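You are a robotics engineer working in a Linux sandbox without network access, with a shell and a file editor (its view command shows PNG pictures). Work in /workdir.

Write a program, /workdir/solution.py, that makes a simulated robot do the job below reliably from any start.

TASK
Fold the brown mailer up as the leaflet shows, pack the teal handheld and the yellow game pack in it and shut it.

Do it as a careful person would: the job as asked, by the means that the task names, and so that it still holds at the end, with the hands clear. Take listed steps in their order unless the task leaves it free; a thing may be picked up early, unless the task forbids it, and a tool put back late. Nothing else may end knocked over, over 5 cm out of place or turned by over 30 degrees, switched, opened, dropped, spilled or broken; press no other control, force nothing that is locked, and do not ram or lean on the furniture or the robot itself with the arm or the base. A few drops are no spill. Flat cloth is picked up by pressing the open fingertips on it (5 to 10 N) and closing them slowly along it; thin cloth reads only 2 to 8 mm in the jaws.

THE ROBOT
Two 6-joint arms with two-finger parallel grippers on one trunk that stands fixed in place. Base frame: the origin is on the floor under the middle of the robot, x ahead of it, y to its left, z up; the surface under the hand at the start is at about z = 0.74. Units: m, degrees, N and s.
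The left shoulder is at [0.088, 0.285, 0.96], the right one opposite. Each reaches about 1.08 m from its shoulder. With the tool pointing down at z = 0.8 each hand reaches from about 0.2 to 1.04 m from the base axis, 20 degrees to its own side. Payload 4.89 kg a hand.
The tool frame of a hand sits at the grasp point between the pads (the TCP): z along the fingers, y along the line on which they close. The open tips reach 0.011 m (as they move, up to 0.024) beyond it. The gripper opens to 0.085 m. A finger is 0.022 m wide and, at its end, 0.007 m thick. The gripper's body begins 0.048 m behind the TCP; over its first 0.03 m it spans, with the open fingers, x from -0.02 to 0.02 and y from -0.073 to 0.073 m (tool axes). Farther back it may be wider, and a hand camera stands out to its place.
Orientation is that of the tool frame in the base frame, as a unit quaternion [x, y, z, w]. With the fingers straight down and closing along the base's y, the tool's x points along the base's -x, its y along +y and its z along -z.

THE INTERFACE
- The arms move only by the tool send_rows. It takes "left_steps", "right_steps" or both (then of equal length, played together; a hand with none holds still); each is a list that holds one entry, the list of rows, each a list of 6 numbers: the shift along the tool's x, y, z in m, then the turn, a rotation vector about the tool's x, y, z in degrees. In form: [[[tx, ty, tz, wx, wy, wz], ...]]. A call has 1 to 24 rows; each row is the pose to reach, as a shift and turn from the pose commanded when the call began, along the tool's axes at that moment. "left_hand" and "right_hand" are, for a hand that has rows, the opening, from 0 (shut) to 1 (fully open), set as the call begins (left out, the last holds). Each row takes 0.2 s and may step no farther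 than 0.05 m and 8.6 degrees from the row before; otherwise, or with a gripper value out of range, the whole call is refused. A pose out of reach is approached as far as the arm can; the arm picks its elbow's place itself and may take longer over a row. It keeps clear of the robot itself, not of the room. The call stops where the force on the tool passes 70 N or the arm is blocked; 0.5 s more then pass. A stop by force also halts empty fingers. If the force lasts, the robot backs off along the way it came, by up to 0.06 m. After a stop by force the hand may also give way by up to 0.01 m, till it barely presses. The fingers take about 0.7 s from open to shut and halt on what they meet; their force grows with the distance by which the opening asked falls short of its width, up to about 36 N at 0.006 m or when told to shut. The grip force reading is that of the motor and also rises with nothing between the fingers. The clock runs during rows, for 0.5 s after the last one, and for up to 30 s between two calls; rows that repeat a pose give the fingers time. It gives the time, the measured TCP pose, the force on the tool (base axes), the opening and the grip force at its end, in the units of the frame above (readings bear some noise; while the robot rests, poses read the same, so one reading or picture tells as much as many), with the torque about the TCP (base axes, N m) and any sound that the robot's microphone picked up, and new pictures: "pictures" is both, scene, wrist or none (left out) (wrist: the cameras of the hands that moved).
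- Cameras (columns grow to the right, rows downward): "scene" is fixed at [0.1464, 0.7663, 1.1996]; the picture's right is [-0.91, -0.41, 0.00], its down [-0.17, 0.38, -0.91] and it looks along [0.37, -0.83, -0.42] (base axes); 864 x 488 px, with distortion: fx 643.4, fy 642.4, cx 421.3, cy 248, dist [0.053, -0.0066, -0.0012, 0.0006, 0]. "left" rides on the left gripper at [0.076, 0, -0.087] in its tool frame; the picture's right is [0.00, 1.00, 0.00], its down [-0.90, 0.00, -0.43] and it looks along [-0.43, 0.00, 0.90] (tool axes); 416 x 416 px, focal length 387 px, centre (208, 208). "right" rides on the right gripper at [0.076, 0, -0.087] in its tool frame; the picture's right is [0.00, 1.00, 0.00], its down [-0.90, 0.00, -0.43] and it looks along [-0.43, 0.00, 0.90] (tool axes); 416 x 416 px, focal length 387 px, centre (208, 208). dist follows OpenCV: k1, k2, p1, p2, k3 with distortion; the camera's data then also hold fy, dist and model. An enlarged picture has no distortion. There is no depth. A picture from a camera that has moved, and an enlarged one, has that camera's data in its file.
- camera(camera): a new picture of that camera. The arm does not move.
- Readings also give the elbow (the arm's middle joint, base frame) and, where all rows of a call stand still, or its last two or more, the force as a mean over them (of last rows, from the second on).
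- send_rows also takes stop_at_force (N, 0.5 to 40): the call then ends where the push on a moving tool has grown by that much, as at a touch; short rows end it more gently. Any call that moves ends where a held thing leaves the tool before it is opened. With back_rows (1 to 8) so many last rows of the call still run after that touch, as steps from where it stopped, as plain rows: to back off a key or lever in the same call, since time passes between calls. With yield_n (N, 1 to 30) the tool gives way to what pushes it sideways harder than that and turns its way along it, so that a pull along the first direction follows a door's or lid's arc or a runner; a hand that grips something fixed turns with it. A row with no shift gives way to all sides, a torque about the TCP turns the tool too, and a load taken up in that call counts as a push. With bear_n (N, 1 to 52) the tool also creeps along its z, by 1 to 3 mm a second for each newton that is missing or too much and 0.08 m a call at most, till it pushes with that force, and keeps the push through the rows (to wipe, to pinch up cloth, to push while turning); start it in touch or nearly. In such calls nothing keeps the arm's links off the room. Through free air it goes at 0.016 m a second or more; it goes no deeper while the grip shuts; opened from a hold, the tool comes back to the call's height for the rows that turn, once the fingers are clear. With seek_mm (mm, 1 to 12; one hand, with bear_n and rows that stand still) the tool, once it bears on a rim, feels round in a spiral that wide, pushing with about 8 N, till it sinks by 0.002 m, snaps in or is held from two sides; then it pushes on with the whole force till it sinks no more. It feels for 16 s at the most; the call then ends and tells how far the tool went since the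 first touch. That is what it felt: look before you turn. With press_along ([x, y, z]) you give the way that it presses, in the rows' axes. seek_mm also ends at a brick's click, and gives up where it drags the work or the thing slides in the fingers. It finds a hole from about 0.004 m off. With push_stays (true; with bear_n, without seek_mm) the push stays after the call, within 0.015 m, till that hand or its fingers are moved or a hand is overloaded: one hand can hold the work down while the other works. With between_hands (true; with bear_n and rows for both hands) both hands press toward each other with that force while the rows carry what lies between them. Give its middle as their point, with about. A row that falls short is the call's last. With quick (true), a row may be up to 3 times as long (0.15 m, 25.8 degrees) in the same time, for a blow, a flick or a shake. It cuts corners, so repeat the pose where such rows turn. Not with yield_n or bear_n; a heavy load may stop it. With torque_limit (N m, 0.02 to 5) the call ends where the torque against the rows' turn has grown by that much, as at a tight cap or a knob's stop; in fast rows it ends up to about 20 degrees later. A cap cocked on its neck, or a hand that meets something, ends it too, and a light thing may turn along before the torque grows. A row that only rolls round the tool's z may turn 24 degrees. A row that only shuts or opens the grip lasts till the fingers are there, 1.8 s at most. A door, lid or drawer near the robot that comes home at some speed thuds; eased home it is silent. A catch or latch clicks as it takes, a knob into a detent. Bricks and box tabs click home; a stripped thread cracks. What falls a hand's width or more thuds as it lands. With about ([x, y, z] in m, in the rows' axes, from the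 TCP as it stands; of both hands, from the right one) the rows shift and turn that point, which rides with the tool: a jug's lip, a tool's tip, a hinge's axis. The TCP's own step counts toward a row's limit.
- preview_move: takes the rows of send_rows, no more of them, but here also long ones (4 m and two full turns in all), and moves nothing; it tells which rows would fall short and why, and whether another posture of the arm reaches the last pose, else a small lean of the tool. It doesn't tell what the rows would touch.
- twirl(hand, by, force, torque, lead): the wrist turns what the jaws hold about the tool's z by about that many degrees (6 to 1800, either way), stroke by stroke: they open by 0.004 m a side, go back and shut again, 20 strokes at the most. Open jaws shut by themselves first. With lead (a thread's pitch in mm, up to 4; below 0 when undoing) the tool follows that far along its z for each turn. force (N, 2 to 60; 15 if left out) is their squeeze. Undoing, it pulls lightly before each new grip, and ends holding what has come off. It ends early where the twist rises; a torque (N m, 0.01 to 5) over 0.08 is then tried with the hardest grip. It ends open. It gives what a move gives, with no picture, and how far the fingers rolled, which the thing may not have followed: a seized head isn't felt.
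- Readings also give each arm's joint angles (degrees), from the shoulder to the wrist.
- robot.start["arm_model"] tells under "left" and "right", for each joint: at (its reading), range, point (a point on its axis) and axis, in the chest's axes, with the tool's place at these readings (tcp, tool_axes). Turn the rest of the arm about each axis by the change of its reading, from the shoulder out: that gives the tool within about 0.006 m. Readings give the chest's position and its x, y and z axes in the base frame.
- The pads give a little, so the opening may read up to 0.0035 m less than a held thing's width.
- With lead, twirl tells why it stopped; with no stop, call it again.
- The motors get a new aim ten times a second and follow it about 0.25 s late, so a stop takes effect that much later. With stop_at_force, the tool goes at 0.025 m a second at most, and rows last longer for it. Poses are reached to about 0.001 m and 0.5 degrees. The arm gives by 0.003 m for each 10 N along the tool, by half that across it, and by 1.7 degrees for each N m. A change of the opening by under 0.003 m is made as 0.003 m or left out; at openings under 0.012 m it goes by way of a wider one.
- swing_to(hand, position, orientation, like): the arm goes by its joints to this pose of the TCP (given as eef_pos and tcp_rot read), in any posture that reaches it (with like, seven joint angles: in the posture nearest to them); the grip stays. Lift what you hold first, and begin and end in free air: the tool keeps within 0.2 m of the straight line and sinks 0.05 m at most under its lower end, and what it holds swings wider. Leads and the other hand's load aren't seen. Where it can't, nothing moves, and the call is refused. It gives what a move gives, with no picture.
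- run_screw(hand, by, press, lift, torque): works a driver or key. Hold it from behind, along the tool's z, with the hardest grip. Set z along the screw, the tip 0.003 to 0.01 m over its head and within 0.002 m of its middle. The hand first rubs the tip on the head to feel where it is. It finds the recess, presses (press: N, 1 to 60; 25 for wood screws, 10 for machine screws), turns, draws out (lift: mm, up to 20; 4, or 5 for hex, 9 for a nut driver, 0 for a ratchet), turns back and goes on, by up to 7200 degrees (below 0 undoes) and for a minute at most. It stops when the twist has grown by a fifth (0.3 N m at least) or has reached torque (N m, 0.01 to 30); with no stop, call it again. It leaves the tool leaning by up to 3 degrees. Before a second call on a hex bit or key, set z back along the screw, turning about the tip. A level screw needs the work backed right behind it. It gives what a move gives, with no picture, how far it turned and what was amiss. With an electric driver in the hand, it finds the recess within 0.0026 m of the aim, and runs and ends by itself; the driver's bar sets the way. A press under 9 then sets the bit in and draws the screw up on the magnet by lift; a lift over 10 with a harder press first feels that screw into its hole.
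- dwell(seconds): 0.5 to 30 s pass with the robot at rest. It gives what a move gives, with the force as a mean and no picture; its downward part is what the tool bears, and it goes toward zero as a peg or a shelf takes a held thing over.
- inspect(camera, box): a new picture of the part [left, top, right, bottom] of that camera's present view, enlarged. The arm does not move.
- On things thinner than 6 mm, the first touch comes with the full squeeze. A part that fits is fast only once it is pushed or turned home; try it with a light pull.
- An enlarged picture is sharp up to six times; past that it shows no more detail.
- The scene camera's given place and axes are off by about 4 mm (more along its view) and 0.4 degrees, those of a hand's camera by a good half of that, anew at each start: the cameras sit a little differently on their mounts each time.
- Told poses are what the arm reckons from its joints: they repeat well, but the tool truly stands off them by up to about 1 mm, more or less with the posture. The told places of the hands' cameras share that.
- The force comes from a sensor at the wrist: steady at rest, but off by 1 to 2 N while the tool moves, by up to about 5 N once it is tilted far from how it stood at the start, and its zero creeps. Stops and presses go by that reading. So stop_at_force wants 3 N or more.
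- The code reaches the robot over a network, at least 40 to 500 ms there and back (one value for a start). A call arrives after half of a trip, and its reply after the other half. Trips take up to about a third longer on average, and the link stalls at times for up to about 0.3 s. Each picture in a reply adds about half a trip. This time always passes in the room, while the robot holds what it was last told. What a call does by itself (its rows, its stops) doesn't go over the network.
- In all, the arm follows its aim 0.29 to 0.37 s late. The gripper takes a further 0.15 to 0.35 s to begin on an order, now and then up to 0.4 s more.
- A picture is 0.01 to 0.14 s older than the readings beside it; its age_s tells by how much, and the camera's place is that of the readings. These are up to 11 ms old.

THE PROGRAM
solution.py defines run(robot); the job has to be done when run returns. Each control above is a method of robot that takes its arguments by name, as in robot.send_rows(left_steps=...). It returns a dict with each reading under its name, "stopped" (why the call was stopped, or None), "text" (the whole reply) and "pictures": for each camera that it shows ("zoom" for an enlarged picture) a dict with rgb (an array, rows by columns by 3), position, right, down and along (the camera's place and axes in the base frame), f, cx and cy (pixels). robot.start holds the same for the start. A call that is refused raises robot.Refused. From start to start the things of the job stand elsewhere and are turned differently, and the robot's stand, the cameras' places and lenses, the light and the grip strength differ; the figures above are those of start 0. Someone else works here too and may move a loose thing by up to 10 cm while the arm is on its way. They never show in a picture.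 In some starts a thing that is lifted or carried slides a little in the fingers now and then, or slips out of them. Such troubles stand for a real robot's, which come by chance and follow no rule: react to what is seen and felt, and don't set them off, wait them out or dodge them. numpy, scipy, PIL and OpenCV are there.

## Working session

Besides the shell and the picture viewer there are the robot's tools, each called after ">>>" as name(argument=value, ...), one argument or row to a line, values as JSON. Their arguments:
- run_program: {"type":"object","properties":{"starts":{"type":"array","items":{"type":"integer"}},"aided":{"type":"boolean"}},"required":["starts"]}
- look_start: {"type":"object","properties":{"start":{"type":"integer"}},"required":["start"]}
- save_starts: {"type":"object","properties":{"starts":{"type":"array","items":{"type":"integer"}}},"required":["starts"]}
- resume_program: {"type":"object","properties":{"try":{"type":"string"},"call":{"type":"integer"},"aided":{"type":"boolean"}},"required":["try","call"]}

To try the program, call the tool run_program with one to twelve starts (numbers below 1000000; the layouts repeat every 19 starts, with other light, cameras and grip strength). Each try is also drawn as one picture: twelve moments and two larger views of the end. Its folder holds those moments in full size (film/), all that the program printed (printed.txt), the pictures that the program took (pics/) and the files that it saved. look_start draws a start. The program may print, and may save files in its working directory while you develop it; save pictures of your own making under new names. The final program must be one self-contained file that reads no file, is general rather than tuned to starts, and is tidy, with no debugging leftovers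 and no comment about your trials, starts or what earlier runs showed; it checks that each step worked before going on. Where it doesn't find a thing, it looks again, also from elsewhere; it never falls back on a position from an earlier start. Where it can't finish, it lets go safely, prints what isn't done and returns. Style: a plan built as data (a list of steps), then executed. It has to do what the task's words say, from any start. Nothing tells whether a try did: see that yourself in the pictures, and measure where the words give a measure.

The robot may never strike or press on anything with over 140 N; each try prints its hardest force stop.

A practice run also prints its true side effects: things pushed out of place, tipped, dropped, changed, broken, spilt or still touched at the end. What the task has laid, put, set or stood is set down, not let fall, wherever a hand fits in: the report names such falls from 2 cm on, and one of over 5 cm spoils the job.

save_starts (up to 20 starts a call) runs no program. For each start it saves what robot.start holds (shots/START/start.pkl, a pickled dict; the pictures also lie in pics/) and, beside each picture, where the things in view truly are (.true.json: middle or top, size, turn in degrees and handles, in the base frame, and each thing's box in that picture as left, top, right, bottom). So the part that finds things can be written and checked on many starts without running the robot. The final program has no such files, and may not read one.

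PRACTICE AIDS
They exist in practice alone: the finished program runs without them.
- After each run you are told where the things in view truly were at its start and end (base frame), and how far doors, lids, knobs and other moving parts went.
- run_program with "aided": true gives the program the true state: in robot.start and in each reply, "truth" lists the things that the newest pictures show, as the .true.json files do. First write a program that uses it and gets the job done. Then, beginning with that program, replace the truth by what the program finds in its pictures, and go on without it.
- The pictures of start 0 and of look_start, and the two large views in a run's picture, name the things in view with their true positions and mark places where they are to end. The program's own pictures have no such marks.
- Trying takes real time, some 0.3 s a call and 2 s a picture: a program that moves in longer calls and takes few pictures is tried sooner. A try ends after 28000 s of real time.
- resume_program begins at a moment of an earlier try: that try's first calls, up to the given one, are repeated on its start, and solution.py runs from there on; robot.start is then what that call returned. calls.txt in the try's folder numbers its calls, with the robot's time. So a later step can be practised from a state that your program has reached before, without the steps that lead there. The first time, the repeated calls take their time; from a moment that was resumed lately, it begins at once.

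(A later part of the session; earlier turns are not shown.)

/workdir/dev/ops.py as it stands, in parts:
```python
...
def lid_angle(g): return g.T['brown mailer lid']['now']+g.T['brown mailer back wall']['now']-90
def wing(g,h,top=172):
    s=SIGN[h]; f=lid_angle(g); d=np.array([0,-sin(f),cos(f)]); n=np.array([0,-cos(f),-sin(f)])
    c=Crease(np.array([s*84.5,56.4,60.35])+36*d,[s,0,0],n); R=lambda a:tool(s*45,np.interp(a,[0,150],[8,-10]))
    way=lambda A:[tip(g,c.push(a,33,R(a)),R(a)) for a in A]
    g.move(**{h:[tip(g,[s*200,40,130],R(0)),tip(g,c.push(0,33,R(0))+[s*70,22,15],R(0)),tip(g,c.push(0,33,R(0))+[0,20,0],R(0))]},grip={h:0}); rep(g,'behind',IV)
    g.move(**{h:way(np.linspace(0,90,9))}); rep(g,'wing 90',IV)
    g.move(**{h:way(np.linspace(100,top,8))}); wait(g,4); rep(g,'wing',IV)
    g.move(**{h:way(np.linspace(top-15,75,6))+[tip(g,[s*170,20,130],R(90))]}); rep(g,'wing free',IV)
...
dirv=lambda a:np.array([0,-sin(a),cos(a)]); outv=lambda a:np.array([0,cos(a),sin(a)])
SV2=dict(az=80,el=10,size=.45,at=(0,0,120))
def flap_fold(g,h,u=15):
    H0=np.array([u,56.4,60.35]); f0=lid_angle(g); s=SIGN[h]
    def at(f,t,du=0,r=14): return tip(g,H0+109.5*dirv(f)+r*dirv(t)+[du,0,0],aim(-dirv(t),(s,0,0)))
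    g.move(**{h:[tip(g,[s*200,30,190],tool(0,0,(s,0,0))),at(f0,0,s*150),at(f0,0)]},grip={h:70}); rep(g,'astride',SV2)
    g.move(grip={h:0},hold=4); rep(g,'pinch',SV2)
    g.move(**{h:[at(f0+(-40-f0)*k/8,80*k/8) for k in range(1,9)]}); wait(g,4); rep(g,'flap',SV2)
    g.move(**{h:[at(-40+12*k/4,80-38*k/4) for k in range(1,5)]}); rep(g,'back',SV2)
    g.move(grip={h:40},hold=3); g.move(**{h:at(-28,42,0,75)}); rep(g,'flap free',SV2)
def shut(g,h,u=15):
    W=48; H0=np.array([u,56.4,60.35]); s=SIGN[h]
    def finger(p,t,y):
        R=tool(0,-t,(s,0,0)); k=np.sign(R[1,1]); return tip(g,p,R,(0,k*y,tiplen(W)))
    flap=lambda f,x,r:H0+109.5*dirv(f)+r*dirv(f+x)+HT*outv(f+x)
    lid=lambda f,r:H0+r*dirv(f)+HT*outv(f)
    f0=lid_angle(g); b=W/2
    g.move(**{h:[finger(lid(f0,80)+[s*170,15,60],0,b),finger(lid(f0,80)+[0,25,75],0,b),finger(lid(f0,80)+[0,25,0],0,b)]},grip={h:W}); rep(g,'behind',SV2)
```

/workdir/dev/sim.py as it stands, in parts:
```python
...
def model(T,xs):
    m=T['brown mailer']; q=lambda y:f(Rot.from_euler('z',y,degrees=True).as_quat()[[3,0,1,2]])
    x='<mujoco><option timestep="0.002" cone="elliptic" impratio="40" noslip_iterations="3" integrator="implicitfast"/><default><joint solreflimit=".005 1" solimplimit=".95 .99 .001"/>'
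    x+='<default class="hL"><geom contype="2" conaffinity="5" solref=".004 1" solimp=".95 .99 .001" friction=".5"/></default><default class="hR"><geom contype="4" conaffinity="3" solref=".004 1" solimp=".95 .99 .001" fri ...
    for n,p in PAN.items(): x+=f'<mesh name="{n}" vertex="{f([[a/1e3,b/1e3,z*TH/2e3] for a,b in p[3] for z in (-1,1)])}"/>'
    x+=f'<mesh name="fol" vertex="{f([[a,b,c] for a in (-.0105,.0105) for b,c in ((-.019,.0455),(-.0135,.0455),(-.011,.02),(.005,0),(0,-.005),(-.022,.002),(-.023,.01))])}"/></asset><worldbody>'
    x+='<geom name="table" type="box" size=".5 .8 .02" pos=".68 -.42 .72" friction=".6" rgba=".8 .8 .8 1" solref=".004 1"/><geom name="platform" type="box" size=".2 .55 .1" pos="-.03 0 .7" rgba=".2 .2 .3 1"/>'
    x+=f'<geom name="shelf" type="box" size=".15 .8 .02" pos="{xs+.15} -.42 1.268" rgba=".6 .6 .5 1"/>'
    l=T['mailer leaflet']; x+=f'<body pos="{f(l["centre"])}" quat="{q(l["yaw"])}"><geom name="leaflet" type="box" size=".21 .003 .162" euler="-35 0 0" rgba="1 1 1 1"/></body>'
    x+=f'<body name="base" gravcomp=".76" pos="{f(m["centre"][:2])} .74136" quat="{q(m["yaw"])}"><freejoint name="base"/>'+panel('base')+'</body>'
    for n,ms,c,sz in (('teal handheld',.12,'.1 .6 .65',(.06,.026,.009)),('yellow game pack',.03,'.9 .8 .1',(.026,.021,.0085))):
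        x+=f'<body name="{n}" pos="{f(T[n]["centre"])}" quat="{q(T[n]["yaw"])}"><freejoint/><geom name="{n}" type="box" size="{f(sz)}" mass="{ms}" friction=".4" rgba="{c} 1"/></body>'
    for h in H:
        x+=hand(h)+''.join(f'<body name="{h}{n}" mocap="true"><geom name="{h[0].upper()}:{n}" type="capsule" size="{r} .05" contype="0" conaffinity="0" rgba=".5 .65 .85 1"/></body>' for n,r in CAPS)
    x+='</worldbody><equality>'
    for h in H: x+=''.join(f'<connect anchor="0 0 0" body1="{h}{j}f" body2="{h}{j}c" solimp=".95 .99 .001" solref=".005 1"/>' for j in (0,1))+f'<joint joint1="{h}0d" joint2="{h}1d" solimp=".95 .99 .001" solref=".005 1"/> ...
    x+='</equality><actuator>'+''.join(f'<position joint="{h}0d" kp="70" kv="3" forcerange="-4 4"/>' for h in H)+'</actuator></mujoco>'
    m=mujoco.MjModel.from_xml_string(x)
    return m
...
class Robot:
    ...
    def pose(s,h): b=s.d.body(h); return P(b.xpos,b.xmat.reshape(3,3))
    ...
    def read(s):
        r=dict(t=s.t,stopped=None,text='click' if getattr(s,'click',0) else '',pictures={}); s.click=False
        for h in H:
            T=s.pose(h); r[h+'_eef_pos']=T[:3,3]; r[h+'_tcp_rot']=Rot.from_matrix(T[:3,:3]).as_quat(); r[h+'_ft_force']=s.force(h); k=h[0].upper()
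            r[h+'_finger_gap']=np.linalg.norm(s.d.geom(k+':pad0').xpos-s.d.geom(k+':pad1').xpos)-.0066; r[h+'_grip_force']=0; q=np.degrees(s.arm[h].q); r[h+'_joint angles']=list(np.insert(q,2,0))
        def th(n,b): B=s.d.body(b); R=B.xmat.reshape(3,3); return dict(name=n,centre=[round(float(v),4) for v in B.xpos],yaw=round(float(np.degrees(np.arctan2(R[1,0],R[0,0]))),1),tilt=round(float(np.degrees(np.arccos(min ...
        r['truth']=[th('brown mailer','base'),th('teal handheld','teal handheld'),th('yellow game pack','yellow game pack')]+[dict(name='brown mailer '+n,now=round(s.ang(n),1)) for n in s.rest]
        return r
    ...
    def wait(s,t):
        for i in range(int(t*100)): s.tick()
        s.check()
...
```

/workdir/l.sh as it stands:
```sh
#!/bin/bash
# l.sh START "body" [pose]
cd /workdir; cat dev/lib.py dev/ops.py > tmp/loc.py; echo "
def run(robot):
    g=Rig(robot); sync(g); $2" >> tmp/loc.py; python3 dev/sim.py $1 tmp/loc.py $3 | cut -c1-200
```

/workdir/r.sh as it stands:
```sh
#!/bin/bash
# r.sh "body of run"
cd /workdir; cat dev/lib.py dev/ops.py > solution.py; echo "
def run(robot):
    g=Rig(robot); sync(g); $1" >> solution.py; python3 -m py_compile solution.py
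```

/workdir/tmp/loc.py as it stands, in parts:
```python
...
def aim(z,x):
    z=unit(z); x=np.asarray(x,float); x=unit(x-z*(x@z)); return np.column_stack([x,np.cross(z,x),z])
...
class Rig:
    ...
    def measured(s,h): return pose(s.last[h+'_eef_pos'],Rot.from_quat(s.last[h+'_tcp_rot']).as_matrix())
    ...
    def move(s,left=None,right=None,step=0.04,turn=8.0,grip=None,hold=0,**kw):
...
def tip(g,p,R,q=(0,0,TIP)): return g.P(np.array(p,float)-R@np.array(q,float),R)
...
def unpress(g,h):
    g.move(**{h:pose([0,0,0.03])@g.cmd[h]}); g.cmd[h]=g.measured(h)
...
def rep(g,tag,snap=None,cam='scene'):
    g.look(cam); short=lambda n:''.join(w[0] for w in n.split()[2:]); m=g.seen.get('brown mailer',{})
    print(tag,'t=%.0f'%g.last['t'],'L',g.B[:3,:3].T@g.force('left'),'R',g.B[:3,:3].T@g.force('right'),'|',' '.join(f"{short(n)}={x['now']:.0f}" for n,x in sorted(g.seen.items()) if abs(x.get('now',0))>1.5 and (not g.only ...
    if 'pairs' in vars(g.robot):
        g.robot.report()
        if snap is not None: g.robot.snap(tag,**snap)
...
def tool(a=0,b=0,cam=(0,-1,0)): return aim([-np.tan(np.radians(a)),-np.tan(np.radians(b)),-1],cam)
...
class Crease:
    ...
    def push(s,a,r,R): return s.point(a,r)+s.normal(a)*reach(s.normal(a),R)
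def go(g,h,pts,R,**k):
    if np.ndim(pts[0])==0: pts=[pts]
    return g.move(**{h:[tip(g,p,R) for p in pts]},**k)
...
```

View /workdir/tmp/sim.png

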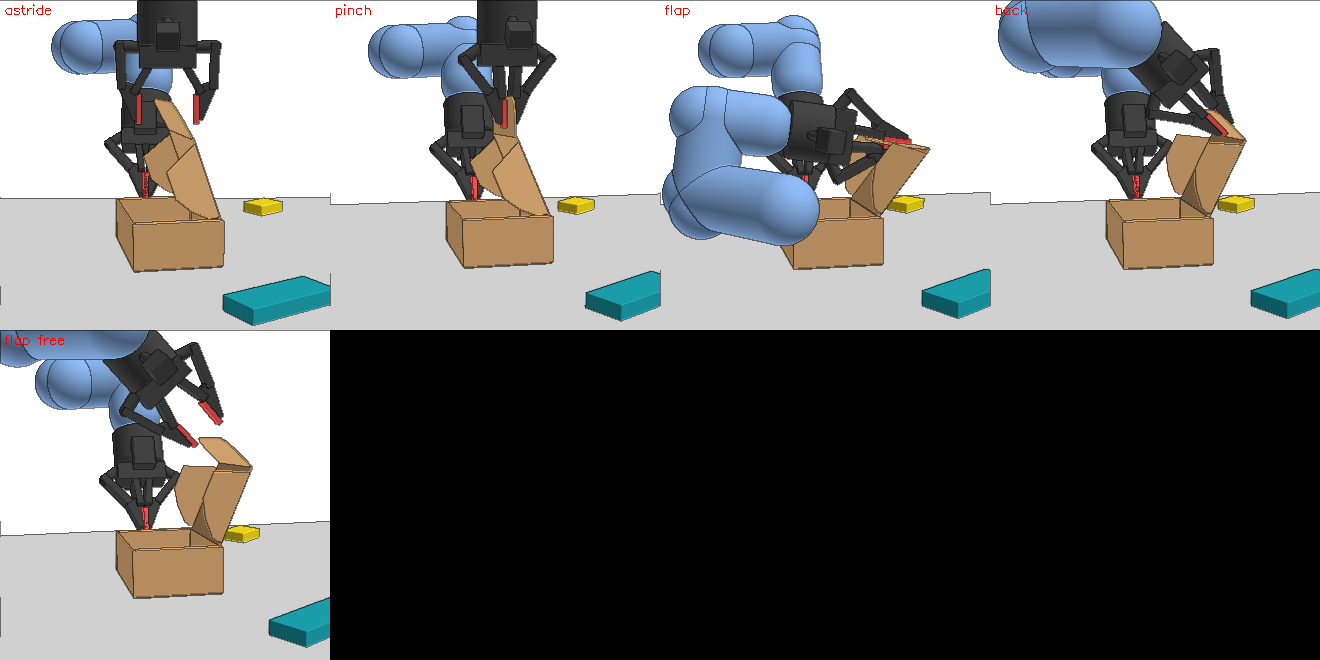

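```bash
cd /workdir; sed -i 's/ noslip_iterations="3"//' dev/sim.py; python3 - <<'E'
s=open('dev/ops.py').read()
a=s.index("def flap_fold("); b=s.index("def shut(")
s=s[:a]+'''def clamp(g,h,v=-15):
    s=SIGN[h]; R=tool(0,-15)
    go(g,h,[[s*92.45,v-20,110],[s*92.45,v-16,70]],R,grip={h:34}); go(g,h,[s*92.45,v,10],R)
    g.move(grip={h:0},hold=3)
    g.move(**{h:g.cmd[h]},hold=6,bear_n=45,push_stays=True,press_along=list(map(float,g.cmd[h][:3,:3].T@[0,0,-1])))
def unclamp(g,h):
    g.move(**{h:pose([0,0,.012])@g.cmd[h]},grip={h:34},hold=2); g.move(**{h:pose([0,0,.1])@g.cmd[h]}); g.cmd[h]=g.measured(h)
def flap_fold(g,h,u=30):
    s=SIGN[h]; H0=np.array([s*u,56.4,60.35]); f0=lid_angle(g)
    def at(f,t,du=0,r=14): return tip(g,H0+109.5*dirv(f)+r*dirv(t)+[du,0,0],aim(-dirv(t)-[s*.3,0,0],(s,0,0)),(0,0,TIP))
    g.move(**{h:[tip(g,[s*200,30,190],tool(0,0,(s,0,0))),at(f0,0,s*150,17),at(f0,0,0,17)]},grip={h:70}); rep(g,'astride',SV2)
    g.move(grip={h:0},hold=4); rep(g,'pinch',SV2)
    g.move(**{h:[at(f0+(-60-f0)*k/8,58*k/8,0,17) for k in range(1,9)]}); wait(g,4); rep(g,'flap',SV2)
    g.move(**{h:[at(-60+26*k/4,58-24*k/4,0,17) for k in range(1,5)]}); rep(g,'back',SV2)
    g.move(grip={h:40},hold=3); g.move(**{h:at(-34,34,20,80)}); rep(g,'flap free',SV2)
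'''+s[b:]
s=s.replace("c.push(0,33,R(0))+[s*70,22,15],R(0)),tip(g,c.push(0,33,R(0))+[0,20,0]","c.push(0,33,R(0))+[s*70,32,15],R(0)),tip(g,c.push(0,33,R(0))+[0,28,0]")
open('dev/ops.py','w').write(s)
E
cat > tmp/b.txt <<'E'
g.only='l tf llw rlw bw lwt rwt'.split(); go(g,'left',[-220,-20,170],D); unpress(g,'right'); go(g,'right',[[60,-20,130]],D); clamp(g,'right'); wing(g,'left'); unclamp(g,'right'); go(g,'right',[[220,-20,150]],D); clamp(g,'left'); wing(g,'right'); flap_fold(g,'right')
E
./l.sh tray "$(cat tmp/b.txt); robot.save('flap')" | cut -c1-170; ./r.sh "$(cat tmp/b.txt)"
```

```text
behind t=280 L [-0. -0. -0.] R [ 1.8 -1.2 44.6] | bw=89 lwt=90 l=-28 rwt=91 tf=9 | [0.4645, 0.0204, 0.7412] -90.6 0.1
   near: R:palm~right outer wall=-23 R:link~right inner wall=2 R:coupler~front wall=2 R:link~right outer wall=2 R:link~right wall top=3
   touch: R:pad>b=53 R:pad>row=34 R:pad>riw=36 | peak 0 49
wing 90 t=282 L [-3.   0.4  0.5] R [ 1.  -2.5 46.5] | bw=91 llw=89 lwt=90 l=-15 rwt=91 tf=10 | [0.4642, 0.0206, 0.7413] -90.5 0.1
   near: L:coupler~left lid wing=-0 R:link~right inner wall=2 R:link~right outer wall=2 R:link~right wall top=3
   touch: R:pad>b=60 L:coupler>llw=3 R:pad>row=26 R:pad>riw=30 L:back>llw=4 | peak 4 50
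wing t=288 L [-2.3 -1.9  1.2] R [ 3.5 -2.7 46.1] | bw=83 llw=152 lwt=90 l=-22 rwt=91 tf=9 | [0.466, 0.0199, 0.7413] -91.4 0.1
   near: R:link~right inner wall=2 R:link~right outer wall=2 R:link~right wall top=3
   touch: R:pad>b=60 L:back>llw=4 L:pad>llw=9 R:pad>row=38 R:pad>riw=27 | peak 12 49
wing free t=291 L [-0. -0.  0.] R [ 1.7 -1.2 43.4] | bw=90 llw=92 lwt=90 l=-17 rwt=91 tf=10 | [0.4654, 0.0203, 0.7412] -91.1 0.1
   near: R:link~right inner wall=2 R:link~right outer wall=2 R:link~right wall top=3
   touch: R:pad>b=55 L:pad>llw=4 R:pad>row=38 R:pad>riw=28 | peak 3 50
behind t=304 L [-2.2 -0.4 43.4] R [0. 0. 0.] | bw=90 llw=92 lwt=91 l=-17 rwt=90 tf=10 | [0.4673, 0.0193, 0.7412] -91.1 0.1
   near: L:link~front wall=1 L:link~left inner wall=2 L:link~left outer wall=2 R:link~right inner wall=3 L:link~left wall top=3 R:link~right wall top=4
   touch: R:pad>b=18 R:pad>riw=3 L:pad>low=32 L:pad>liw=33 L:pad>b=52 | peak 49 44
wing 90 t=307 L [ 0.  -1.5 42.1] R [2.4 0.4 0.4] | bw=91 llw=92 lwt=91 l=-16 rlw=90 rwt=90 tf=10 | [0.4666, 0.019, 0.7413] -91.4 0.1
   near: R:coupler~right lid wing=-0 L:block~left lid wing=0 L:link~front wall=2 L:link~left inner wall=2 L:link~left outer wall=2 L:link~left wall top=3 R:link~right lid
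   touch: L:pad>b=51 L:pad>low=22 L:pad>liw=32 R:coupler>rlw=2 L:block>llw=0 R:back>rlw=6 | peak 50 4
wing t=313 L [-1.9 -0.1 40.2] R [ 1.8 -1.5  0.4] | bw=83 llw=92 lwt=91 l=-20 rlw=144 rwt=90 tf=9 | [0.4685, 0.0197, 0.7413] -90.4 0.1
   near: L:link~front wall=2 L:link~left inner wall=2 L:link~left outer wall=2 L:link~left wall top=3
   touch: L:pad>b=57 R:back>rlw=2 R:pad>rlw=6 L:pad>low=38 L:pad>liw=27 | peak 50 6
wing free t=315 L [-1.6 -2.  47.3] R [ 0. -0.  0.] | bw=90 llw=92 lwt=91 l=-17 rlw=87 rwt=90 tf=10 | [0.4679, 0.0194, 0.7413] -90.7 0.1
   near: L:link~front wall=2 L:link~left inner wall=2 L:link~left outer wall=2 L:link~left wall top=3
   touch: L:pad>b=62 R:pad>rlw=4 L:pad>low=38 L:pad>liw=32 | peak 50 3
astride t=320 L [ 1.  -2.9 45. ] R [ 0. -0.  0.] | bw=90 llw=92 lwt=90 l=-17 rlw=87 rwt=90 tf=10 | [0.4675, 0.019, 0.7412] -91.1 0.1
   near: L:link~front wall=1 L:link~left inner wall=2 L:link~left outer wall=2 L:link~left wall top=3
   touch: L:pad>b=59 L:pad>low=33 L:pad>liw=33 | peak 50 0
pinch t=321 L [ 0.6 -0.8 44.4] R [-2.5 -0.5 -0.6] | bw=90 llw=92 lwt=91 l=-16 rlw=87 rwt=90 tf=15 | [0.4678, 0.019, 0.7413] -90.9 0.1
   near: L:link~front wall=1 L:link~left inner wall=2 R:link~tuck flap=2 L:link~left outer wall=2 L:link~left wall top=3
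   touch: L:pad>b=53 L:pad>low=31 L:pad>liw=31 R:pad>tf=20 | peak 49 5
flap t=328 L [ 0.7 -4.1 44.9] R [2.6 4.1 5.7] | bw=91 llw=92 lwt=91 l=-60 rlw=87 rwt=90 tf=116 | [0.4673, 0.0187, 0.7412] -91.2 0.1
   near: L:link~front wall=1 R:link~tuck flap=2 L:link~left inner wall=2 L:link~left outer wall=2 L:link~left wall top=3
   touch: L:pad>b=53 R:pad>tf=29 L:pad>low=29 L:pad>liw=32 | peak 49 13
back t=329 L [ 0.1 -2.9 44.3] R [-3.   1.   1.5] | bw=91 llw=92 lwt=91 l=-34 rlw=87 rwt=90 tf=67 | [0.4676, 0.0188, 0.7413] -91.1 0.1
   near: L:link~front wall=1 L:link~left inner wall=2 R:link~tuck flap=2 L:link~left outer wall=2 L:link~left wall top=3
   touch: L:pad>b=50 R:pad>tf=20 L:pad>low=30 L:pad>liw=31 | peak 48 11
flap free t=331 L [ 0.4 -4.4 46.1] R [-0.  0.  0.] | bw=90 llw=92 lwt=91 l=-36 rlw=87 rwt=90 tf=65 | [0.4678, 0.0189, 0.7412] -91.0 0.1
   near: L:link~front wall=1 L:link~left inner wall=2 L:link~left outer wall=2 L:link~left wall top=3 R:link~tuck flap=4
   touch: L:pad>b=53 L:pad>low=30 L:pad>liw=31 | peak 49 4
   touch:  | peak 0 0
t=331
```

```bash
cd /workdir; ls; cat r.sh l.sh last.sh
```

```text
__pycache__
dev
l.sh
last.sh
mk.sh
pics
r.sh
runs
shots
solution.py
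start0
tmp
#!/bin/bash
# r.sh "body of run"
cd /workdir; cat dev/lib.py dev/ops.py > solution.py; echo "
def run(robot):
    g=Rig(robot); sync(g); $1" >> solution.py; python3 -m py_compile solution.py
#!/bin/bash
# l.sh START "body" [pose]
cd /workdir; cat dev/lib.py dev/ops.py > tmp/loc.py; echo "
def run(robot):
    g=Rig(robot); sync(g); $2" >> tmp/loc.py; python3 dev/sim.py $1 tmp/loc.py $3 | cut -c1-200
#!/bin/bash
cd /workdir; d=$(ls -d runs/* | sort -V | tail -1); echo $d; cat $d/printed.txt | cut -c1-${1:-220}; cp $d/film.png tmp/film.png
```

```bash
cd /workdir; cat dev/lib.py
```

```text
import numpy as np, pickle
from scipy.spatial.transform import Rotation as Rot
np.set_printoptions(precision=1,suppress=True,linewidth=200)
SIDES=('left','right')
def unit(v):
    v=np.asarray(v,float); return v/np.linalg.norm(v)
def pose(p,R=None):
    T=np.eye(4); T[:3,3]=p
    if R is not None: T[:3,:3]=R
    return T
def rot(axis,deg): return Rot.from_rotvec(unit(axis)*np.radians(deg)).as_matrix()
def aim(z,x):
    z=unit(z); x=np.asarray(x,float); x=unit(x-z*(x@z)); return np.column_stack([x,np.cross(z,x),z])
def between(A,B,s):
    w=Rot.from_matrix(A[:3,:3].T@B[:3,:3]).as_rotvec()
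    return pose(A[:3,3]+(B[:3,3]-A[:3,3])*s,A[:3,:3]@Rot.from_rotvec(w*s).as_matrix())
def gap(A,B):
    return np.linalg.norm(A[:3,3]-B[:3,3]),np.degrees(Rot.from_matrix(A[:3,:3].T@B[:3,:3]).magnitude())
class Rig:
    only=None
    def __init__(s,robot):
        s.robot=robot; s.last=robot.start; s.cmd={h:s.measured(h) for h in SIDES}; s.T={}; s.note(robot.start); s.B=np.eye(4)
    def note(s,r):
        if 'left_eef_pos' in r: s.last=r
        t=r.get('truth')
        if t:
            if isinstance(t,dict): t=t.get('things',t)
            s.seen={x['name']:x for x in t}; s.T.update(s.seen)
    def measured(s,h): return pose(s.last[h+'_eef_pos'],Rot.from_quat(s.last[h+'_tcp_rot']).as_matrix())
    def force(s,h): return np.array(s.last[h+'_ft_force'])
    def true_box(s):
        m=s.T['brown mailer']; c=m['centre']
        s.B=pose([c[0],c[1],0.74],rot([0,0,1],m['yaw'])); return s.B
    def P(s,p,R):
        return s.B@pose(np.array(p,float)/1000,R)
    def local(s,h):
        return (np.linalg.inv(s.B)@s.measured(h))[:3,3]*1000
    def move(s,left=None,right=None,step=0.04,turn=8.0,grip=None,hold=0,**kw):
        ways={h:(w if isinstance(w,list) else [w]) for h,w in (('left',left),('right',right)) if w is not None}
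        for h in (grip or {}): ways.setdefault(h,[s.cmd[h]])
        n=max(len(w) for w in ways.values())
        rows={h:[] for h in ways}; at={h:s.cmd[h] for h in ways}
        for i in range(n):
            to={h:w[min(i,len(w)-1)] for h,w in ways.items()}
            k=max(1,*[int(np.ceil(max(gap(at[h],to[h])[0]/step,gap(at[h],to[h])[1]/turn)-1e-6)) for h in ways])
            for h in ways: rows[h]+=[between(at[h],to[h],(j+1)/k) for j in range(k)]
            at=to
        for h in ways: rows[h]+=[at[h]]*hold
        N=len(next(iter(rows.values())))
        pics=kw.pop('pictures',None)
        for a in range(0,N,24):
            args=dict(kw)
            for h in ways:
                inv=np.linalg.inv(s.cmd[h]); rel=[inv@T for T in rows[h][a:a+24]]
                args[h+'_steps']=[[[*map(float,T[:3,3]),*map(float,np.degrees(Rot.from_matrix(T[:3,:3]).as_rotvec()))] for T in rel]]
                if grip and h in grip and a==0: args[h+'_hand']=float(np.clip(grip[h]/85,0,1))
            if pics and a+24>=N: args['pictures']=pics
            r=s.robot.send_rows(**args); s.note(r)
            if r['stopped'] and 'left the tool' in r['stopped'] and kw.get('_n',0)<3:
                print('(left the tool)'); 
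                for h in ways: s.cmd[h]=s.measured(h)
                return s.move(**{h:w[-1] for h,w in ways.items()},step=step,turn=turn,grip=grip,hold=hold,**kw)
            if r['stopped']:
                print('STOPPED:',r['stopped'],'rows',N,a); s.state(); s.look(); raise SystemExit
                for h in ways: s.cmd[h]=s.measured(h)
                return r
            for h in ways:
                s.cmd[h]=rows[h][a:a+24][-1]
                d=gap(s.cmd[h],s.measured(h))
                if h+' hand out of reach' in r['text']: print('SHORT',h,d,s.notes()); s.cmd[h]=s.measured(h); assert 'short by 0.0 m' in r['text']
        return r
    def look(s,cam='scene'):
        r=s.robot.camera(camera=cam); s.note(r); return r
    def angles(s,tag=''):
        short=lambda n:''.join(w[0] for w in n.split()[2:]) 
        m=s.seen.get('brown mailer',{})
        print(tag,'|',' '.join(f"{short(n)}={x['now']:.0f}" for n,x in sorted(s.seen.items()) if 'now' in x),'|',m.get('centre'),m.get('yaw'),m.get('tilt'))
    def state(s,tag=''):
        print(tag,'t=%.1f'%s.last['t'],*[f"{h[0].upper()} p{s.local(h)} f{s.B[:3,:3].T@s.force(h)} g{s.last[h+'_finger_gap']*1000:.1f}" for h in SIDES], s.notes() or '')
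    def notes(s): return [l[:200] for l in s.last['text'].split('\n') if not l.startswith(('left_','right_','chest','t:','stopped in')) and 'joints allow' not in l]
cos=lambda a:np.cos(np.radians(a)); sin=lambda a:np.sin(np.radians(a))
UP=np.array([0,0,1.]); TIP=23.7; HT=1.35
D=aim([0,0,-1],[0,-1,0])
def tip(g,p,R,q=(0,0,TIP)): return g.P(np.array(p,float)-R@np.array(q,float),R)
def press(g,h,p,R,n=40,q=(0,0,TIP)):
    g.move(**{h:tip(g,[p[0],p[1],9],R,q)})
    g.move(**{h:g.cmd[h]},hold=4,bear_n=n,push_stays=True,press_along=list(map(float,g.cmd[h][:3,:3].T@[0,0,-1])))
def unpress(g,h):
    g.move(**{h:pose([0,0,0.03])@g.cmd[h]}); g.cmd[h]=g.measured(h)
class Fold:
    def __init__(s,g,at,out,L,cam=1):
        s.g=g; s.h=np.array([at[0],at[1],HT]); s.o=np.array([out[0],out[1],0.]); s.L=L; s.cam=cam
    def corner(s,c,lean=0):
        t=s.o*sin(lean)+UP*cos(lean)
        return tip(s.g,c,aim(-t,s.o*s.cam),(-11*s.cam,0,TIP))
    def xy(s,x,z,lean=0): return s.corner(s.h+s.o*x+UP*(z-HT),lean)
    def face(s,a,r): return s.h+(s.o*cos(a)+UP*sin(a))*r+(s.o*sin(a)-UP*cos(a))*HT
    def edge(s,a,d,lean=0,bite=0): return s.corner(s.face(a,s.L-bite)-d*(s.o*sin(lean)+UP*cos(lean)),lean)
    def on(s,a,r,lean=0): return s.corner(s.face(a,r),lean)
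def show(g,tag,cam='scene'):
    g.look(cam); g.angles(f"{tag} t={g.last['t']} Lf{g.B[:3,:3].T@g.force('left')} Rf{g.B[:3,:3].T@g.force('right')}")
def rep(g,tag,snap=None,cam='scene'):
    g.look(cam); short=lambda n:''.join(w[0] for w in n.split()[2:]); m=g.seen.get('brown mailer',{})
    print(tag,'t=%.0f'%g.last['t'],'L',g.B[:3,:3].T@g.force('left'),'R',g.B[:3,:3].T@g.force('right'),'|',' '.join(f"{short(n)}={x['now']:.0f}" for n,x in sorted(g.seen.items()) if abs(x.get('now',0))>1.5 and (not g.only or short(n) in g.only)),'|',m.get('centre'),m.get('yaw'),m.get('tilt'))
    if 'pairs' in vars(g.robot):
        g.robot.report()
        if snap is not None: g.robot.snap(tag,**snap)
def wait(g,t): g.note(g.robot.dwell(seconds=t))
X,Y=np.eye(3)[:2]
def tool(a=0,b=0,cam=(0,-1,0)): return aim([-np.tan(np.radians(a)),-np.tan(np.radians(b)),-1],cam)
def reach(n,R): return 11*abs(n@R[:,0])+5.5*abs(n@R[:,1])
class Crease:
    def __init__(s,at,out,up=UP): s.h=np.array(at,float); s.o=np.array(out,float); s.w=np.array(up,float)
    def along(s,a): return s.o*cos(a)+s.w*sin(a)
    def normal(s,a): return s.o*sin(a)-s.w*cos(a)
    def point(s,a,r): return s.h+s.along(a)*r+s.normal(a)*HT
    def push(s,a,r,R): return s.point(a,r)+s.normal(a)*reach(s.normal(a),R)
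def go(g,h,pts,R,**k):
    if np.ndim(pts[0])==0: pts=[pts]
    return g.move(**{h:[tip(g,p,R) for p in pts]},**k)
def lift(g,h,z=200):
    p=g.local(h); T=g.measured(h); g.cmd[h]=g.cmd[h]; g.move(**{h:pose([0,0,max(0.02,(z-p[2])/1000)])@T}); g.cmd[h]=g.measured(h)
def sync(g):
    g.look(); 
    if 'brown mailer' in g.seen: g.true_box()
OTHER={'left':'right','right':'left'}; SIGN={'left':-1,'right':1}
```

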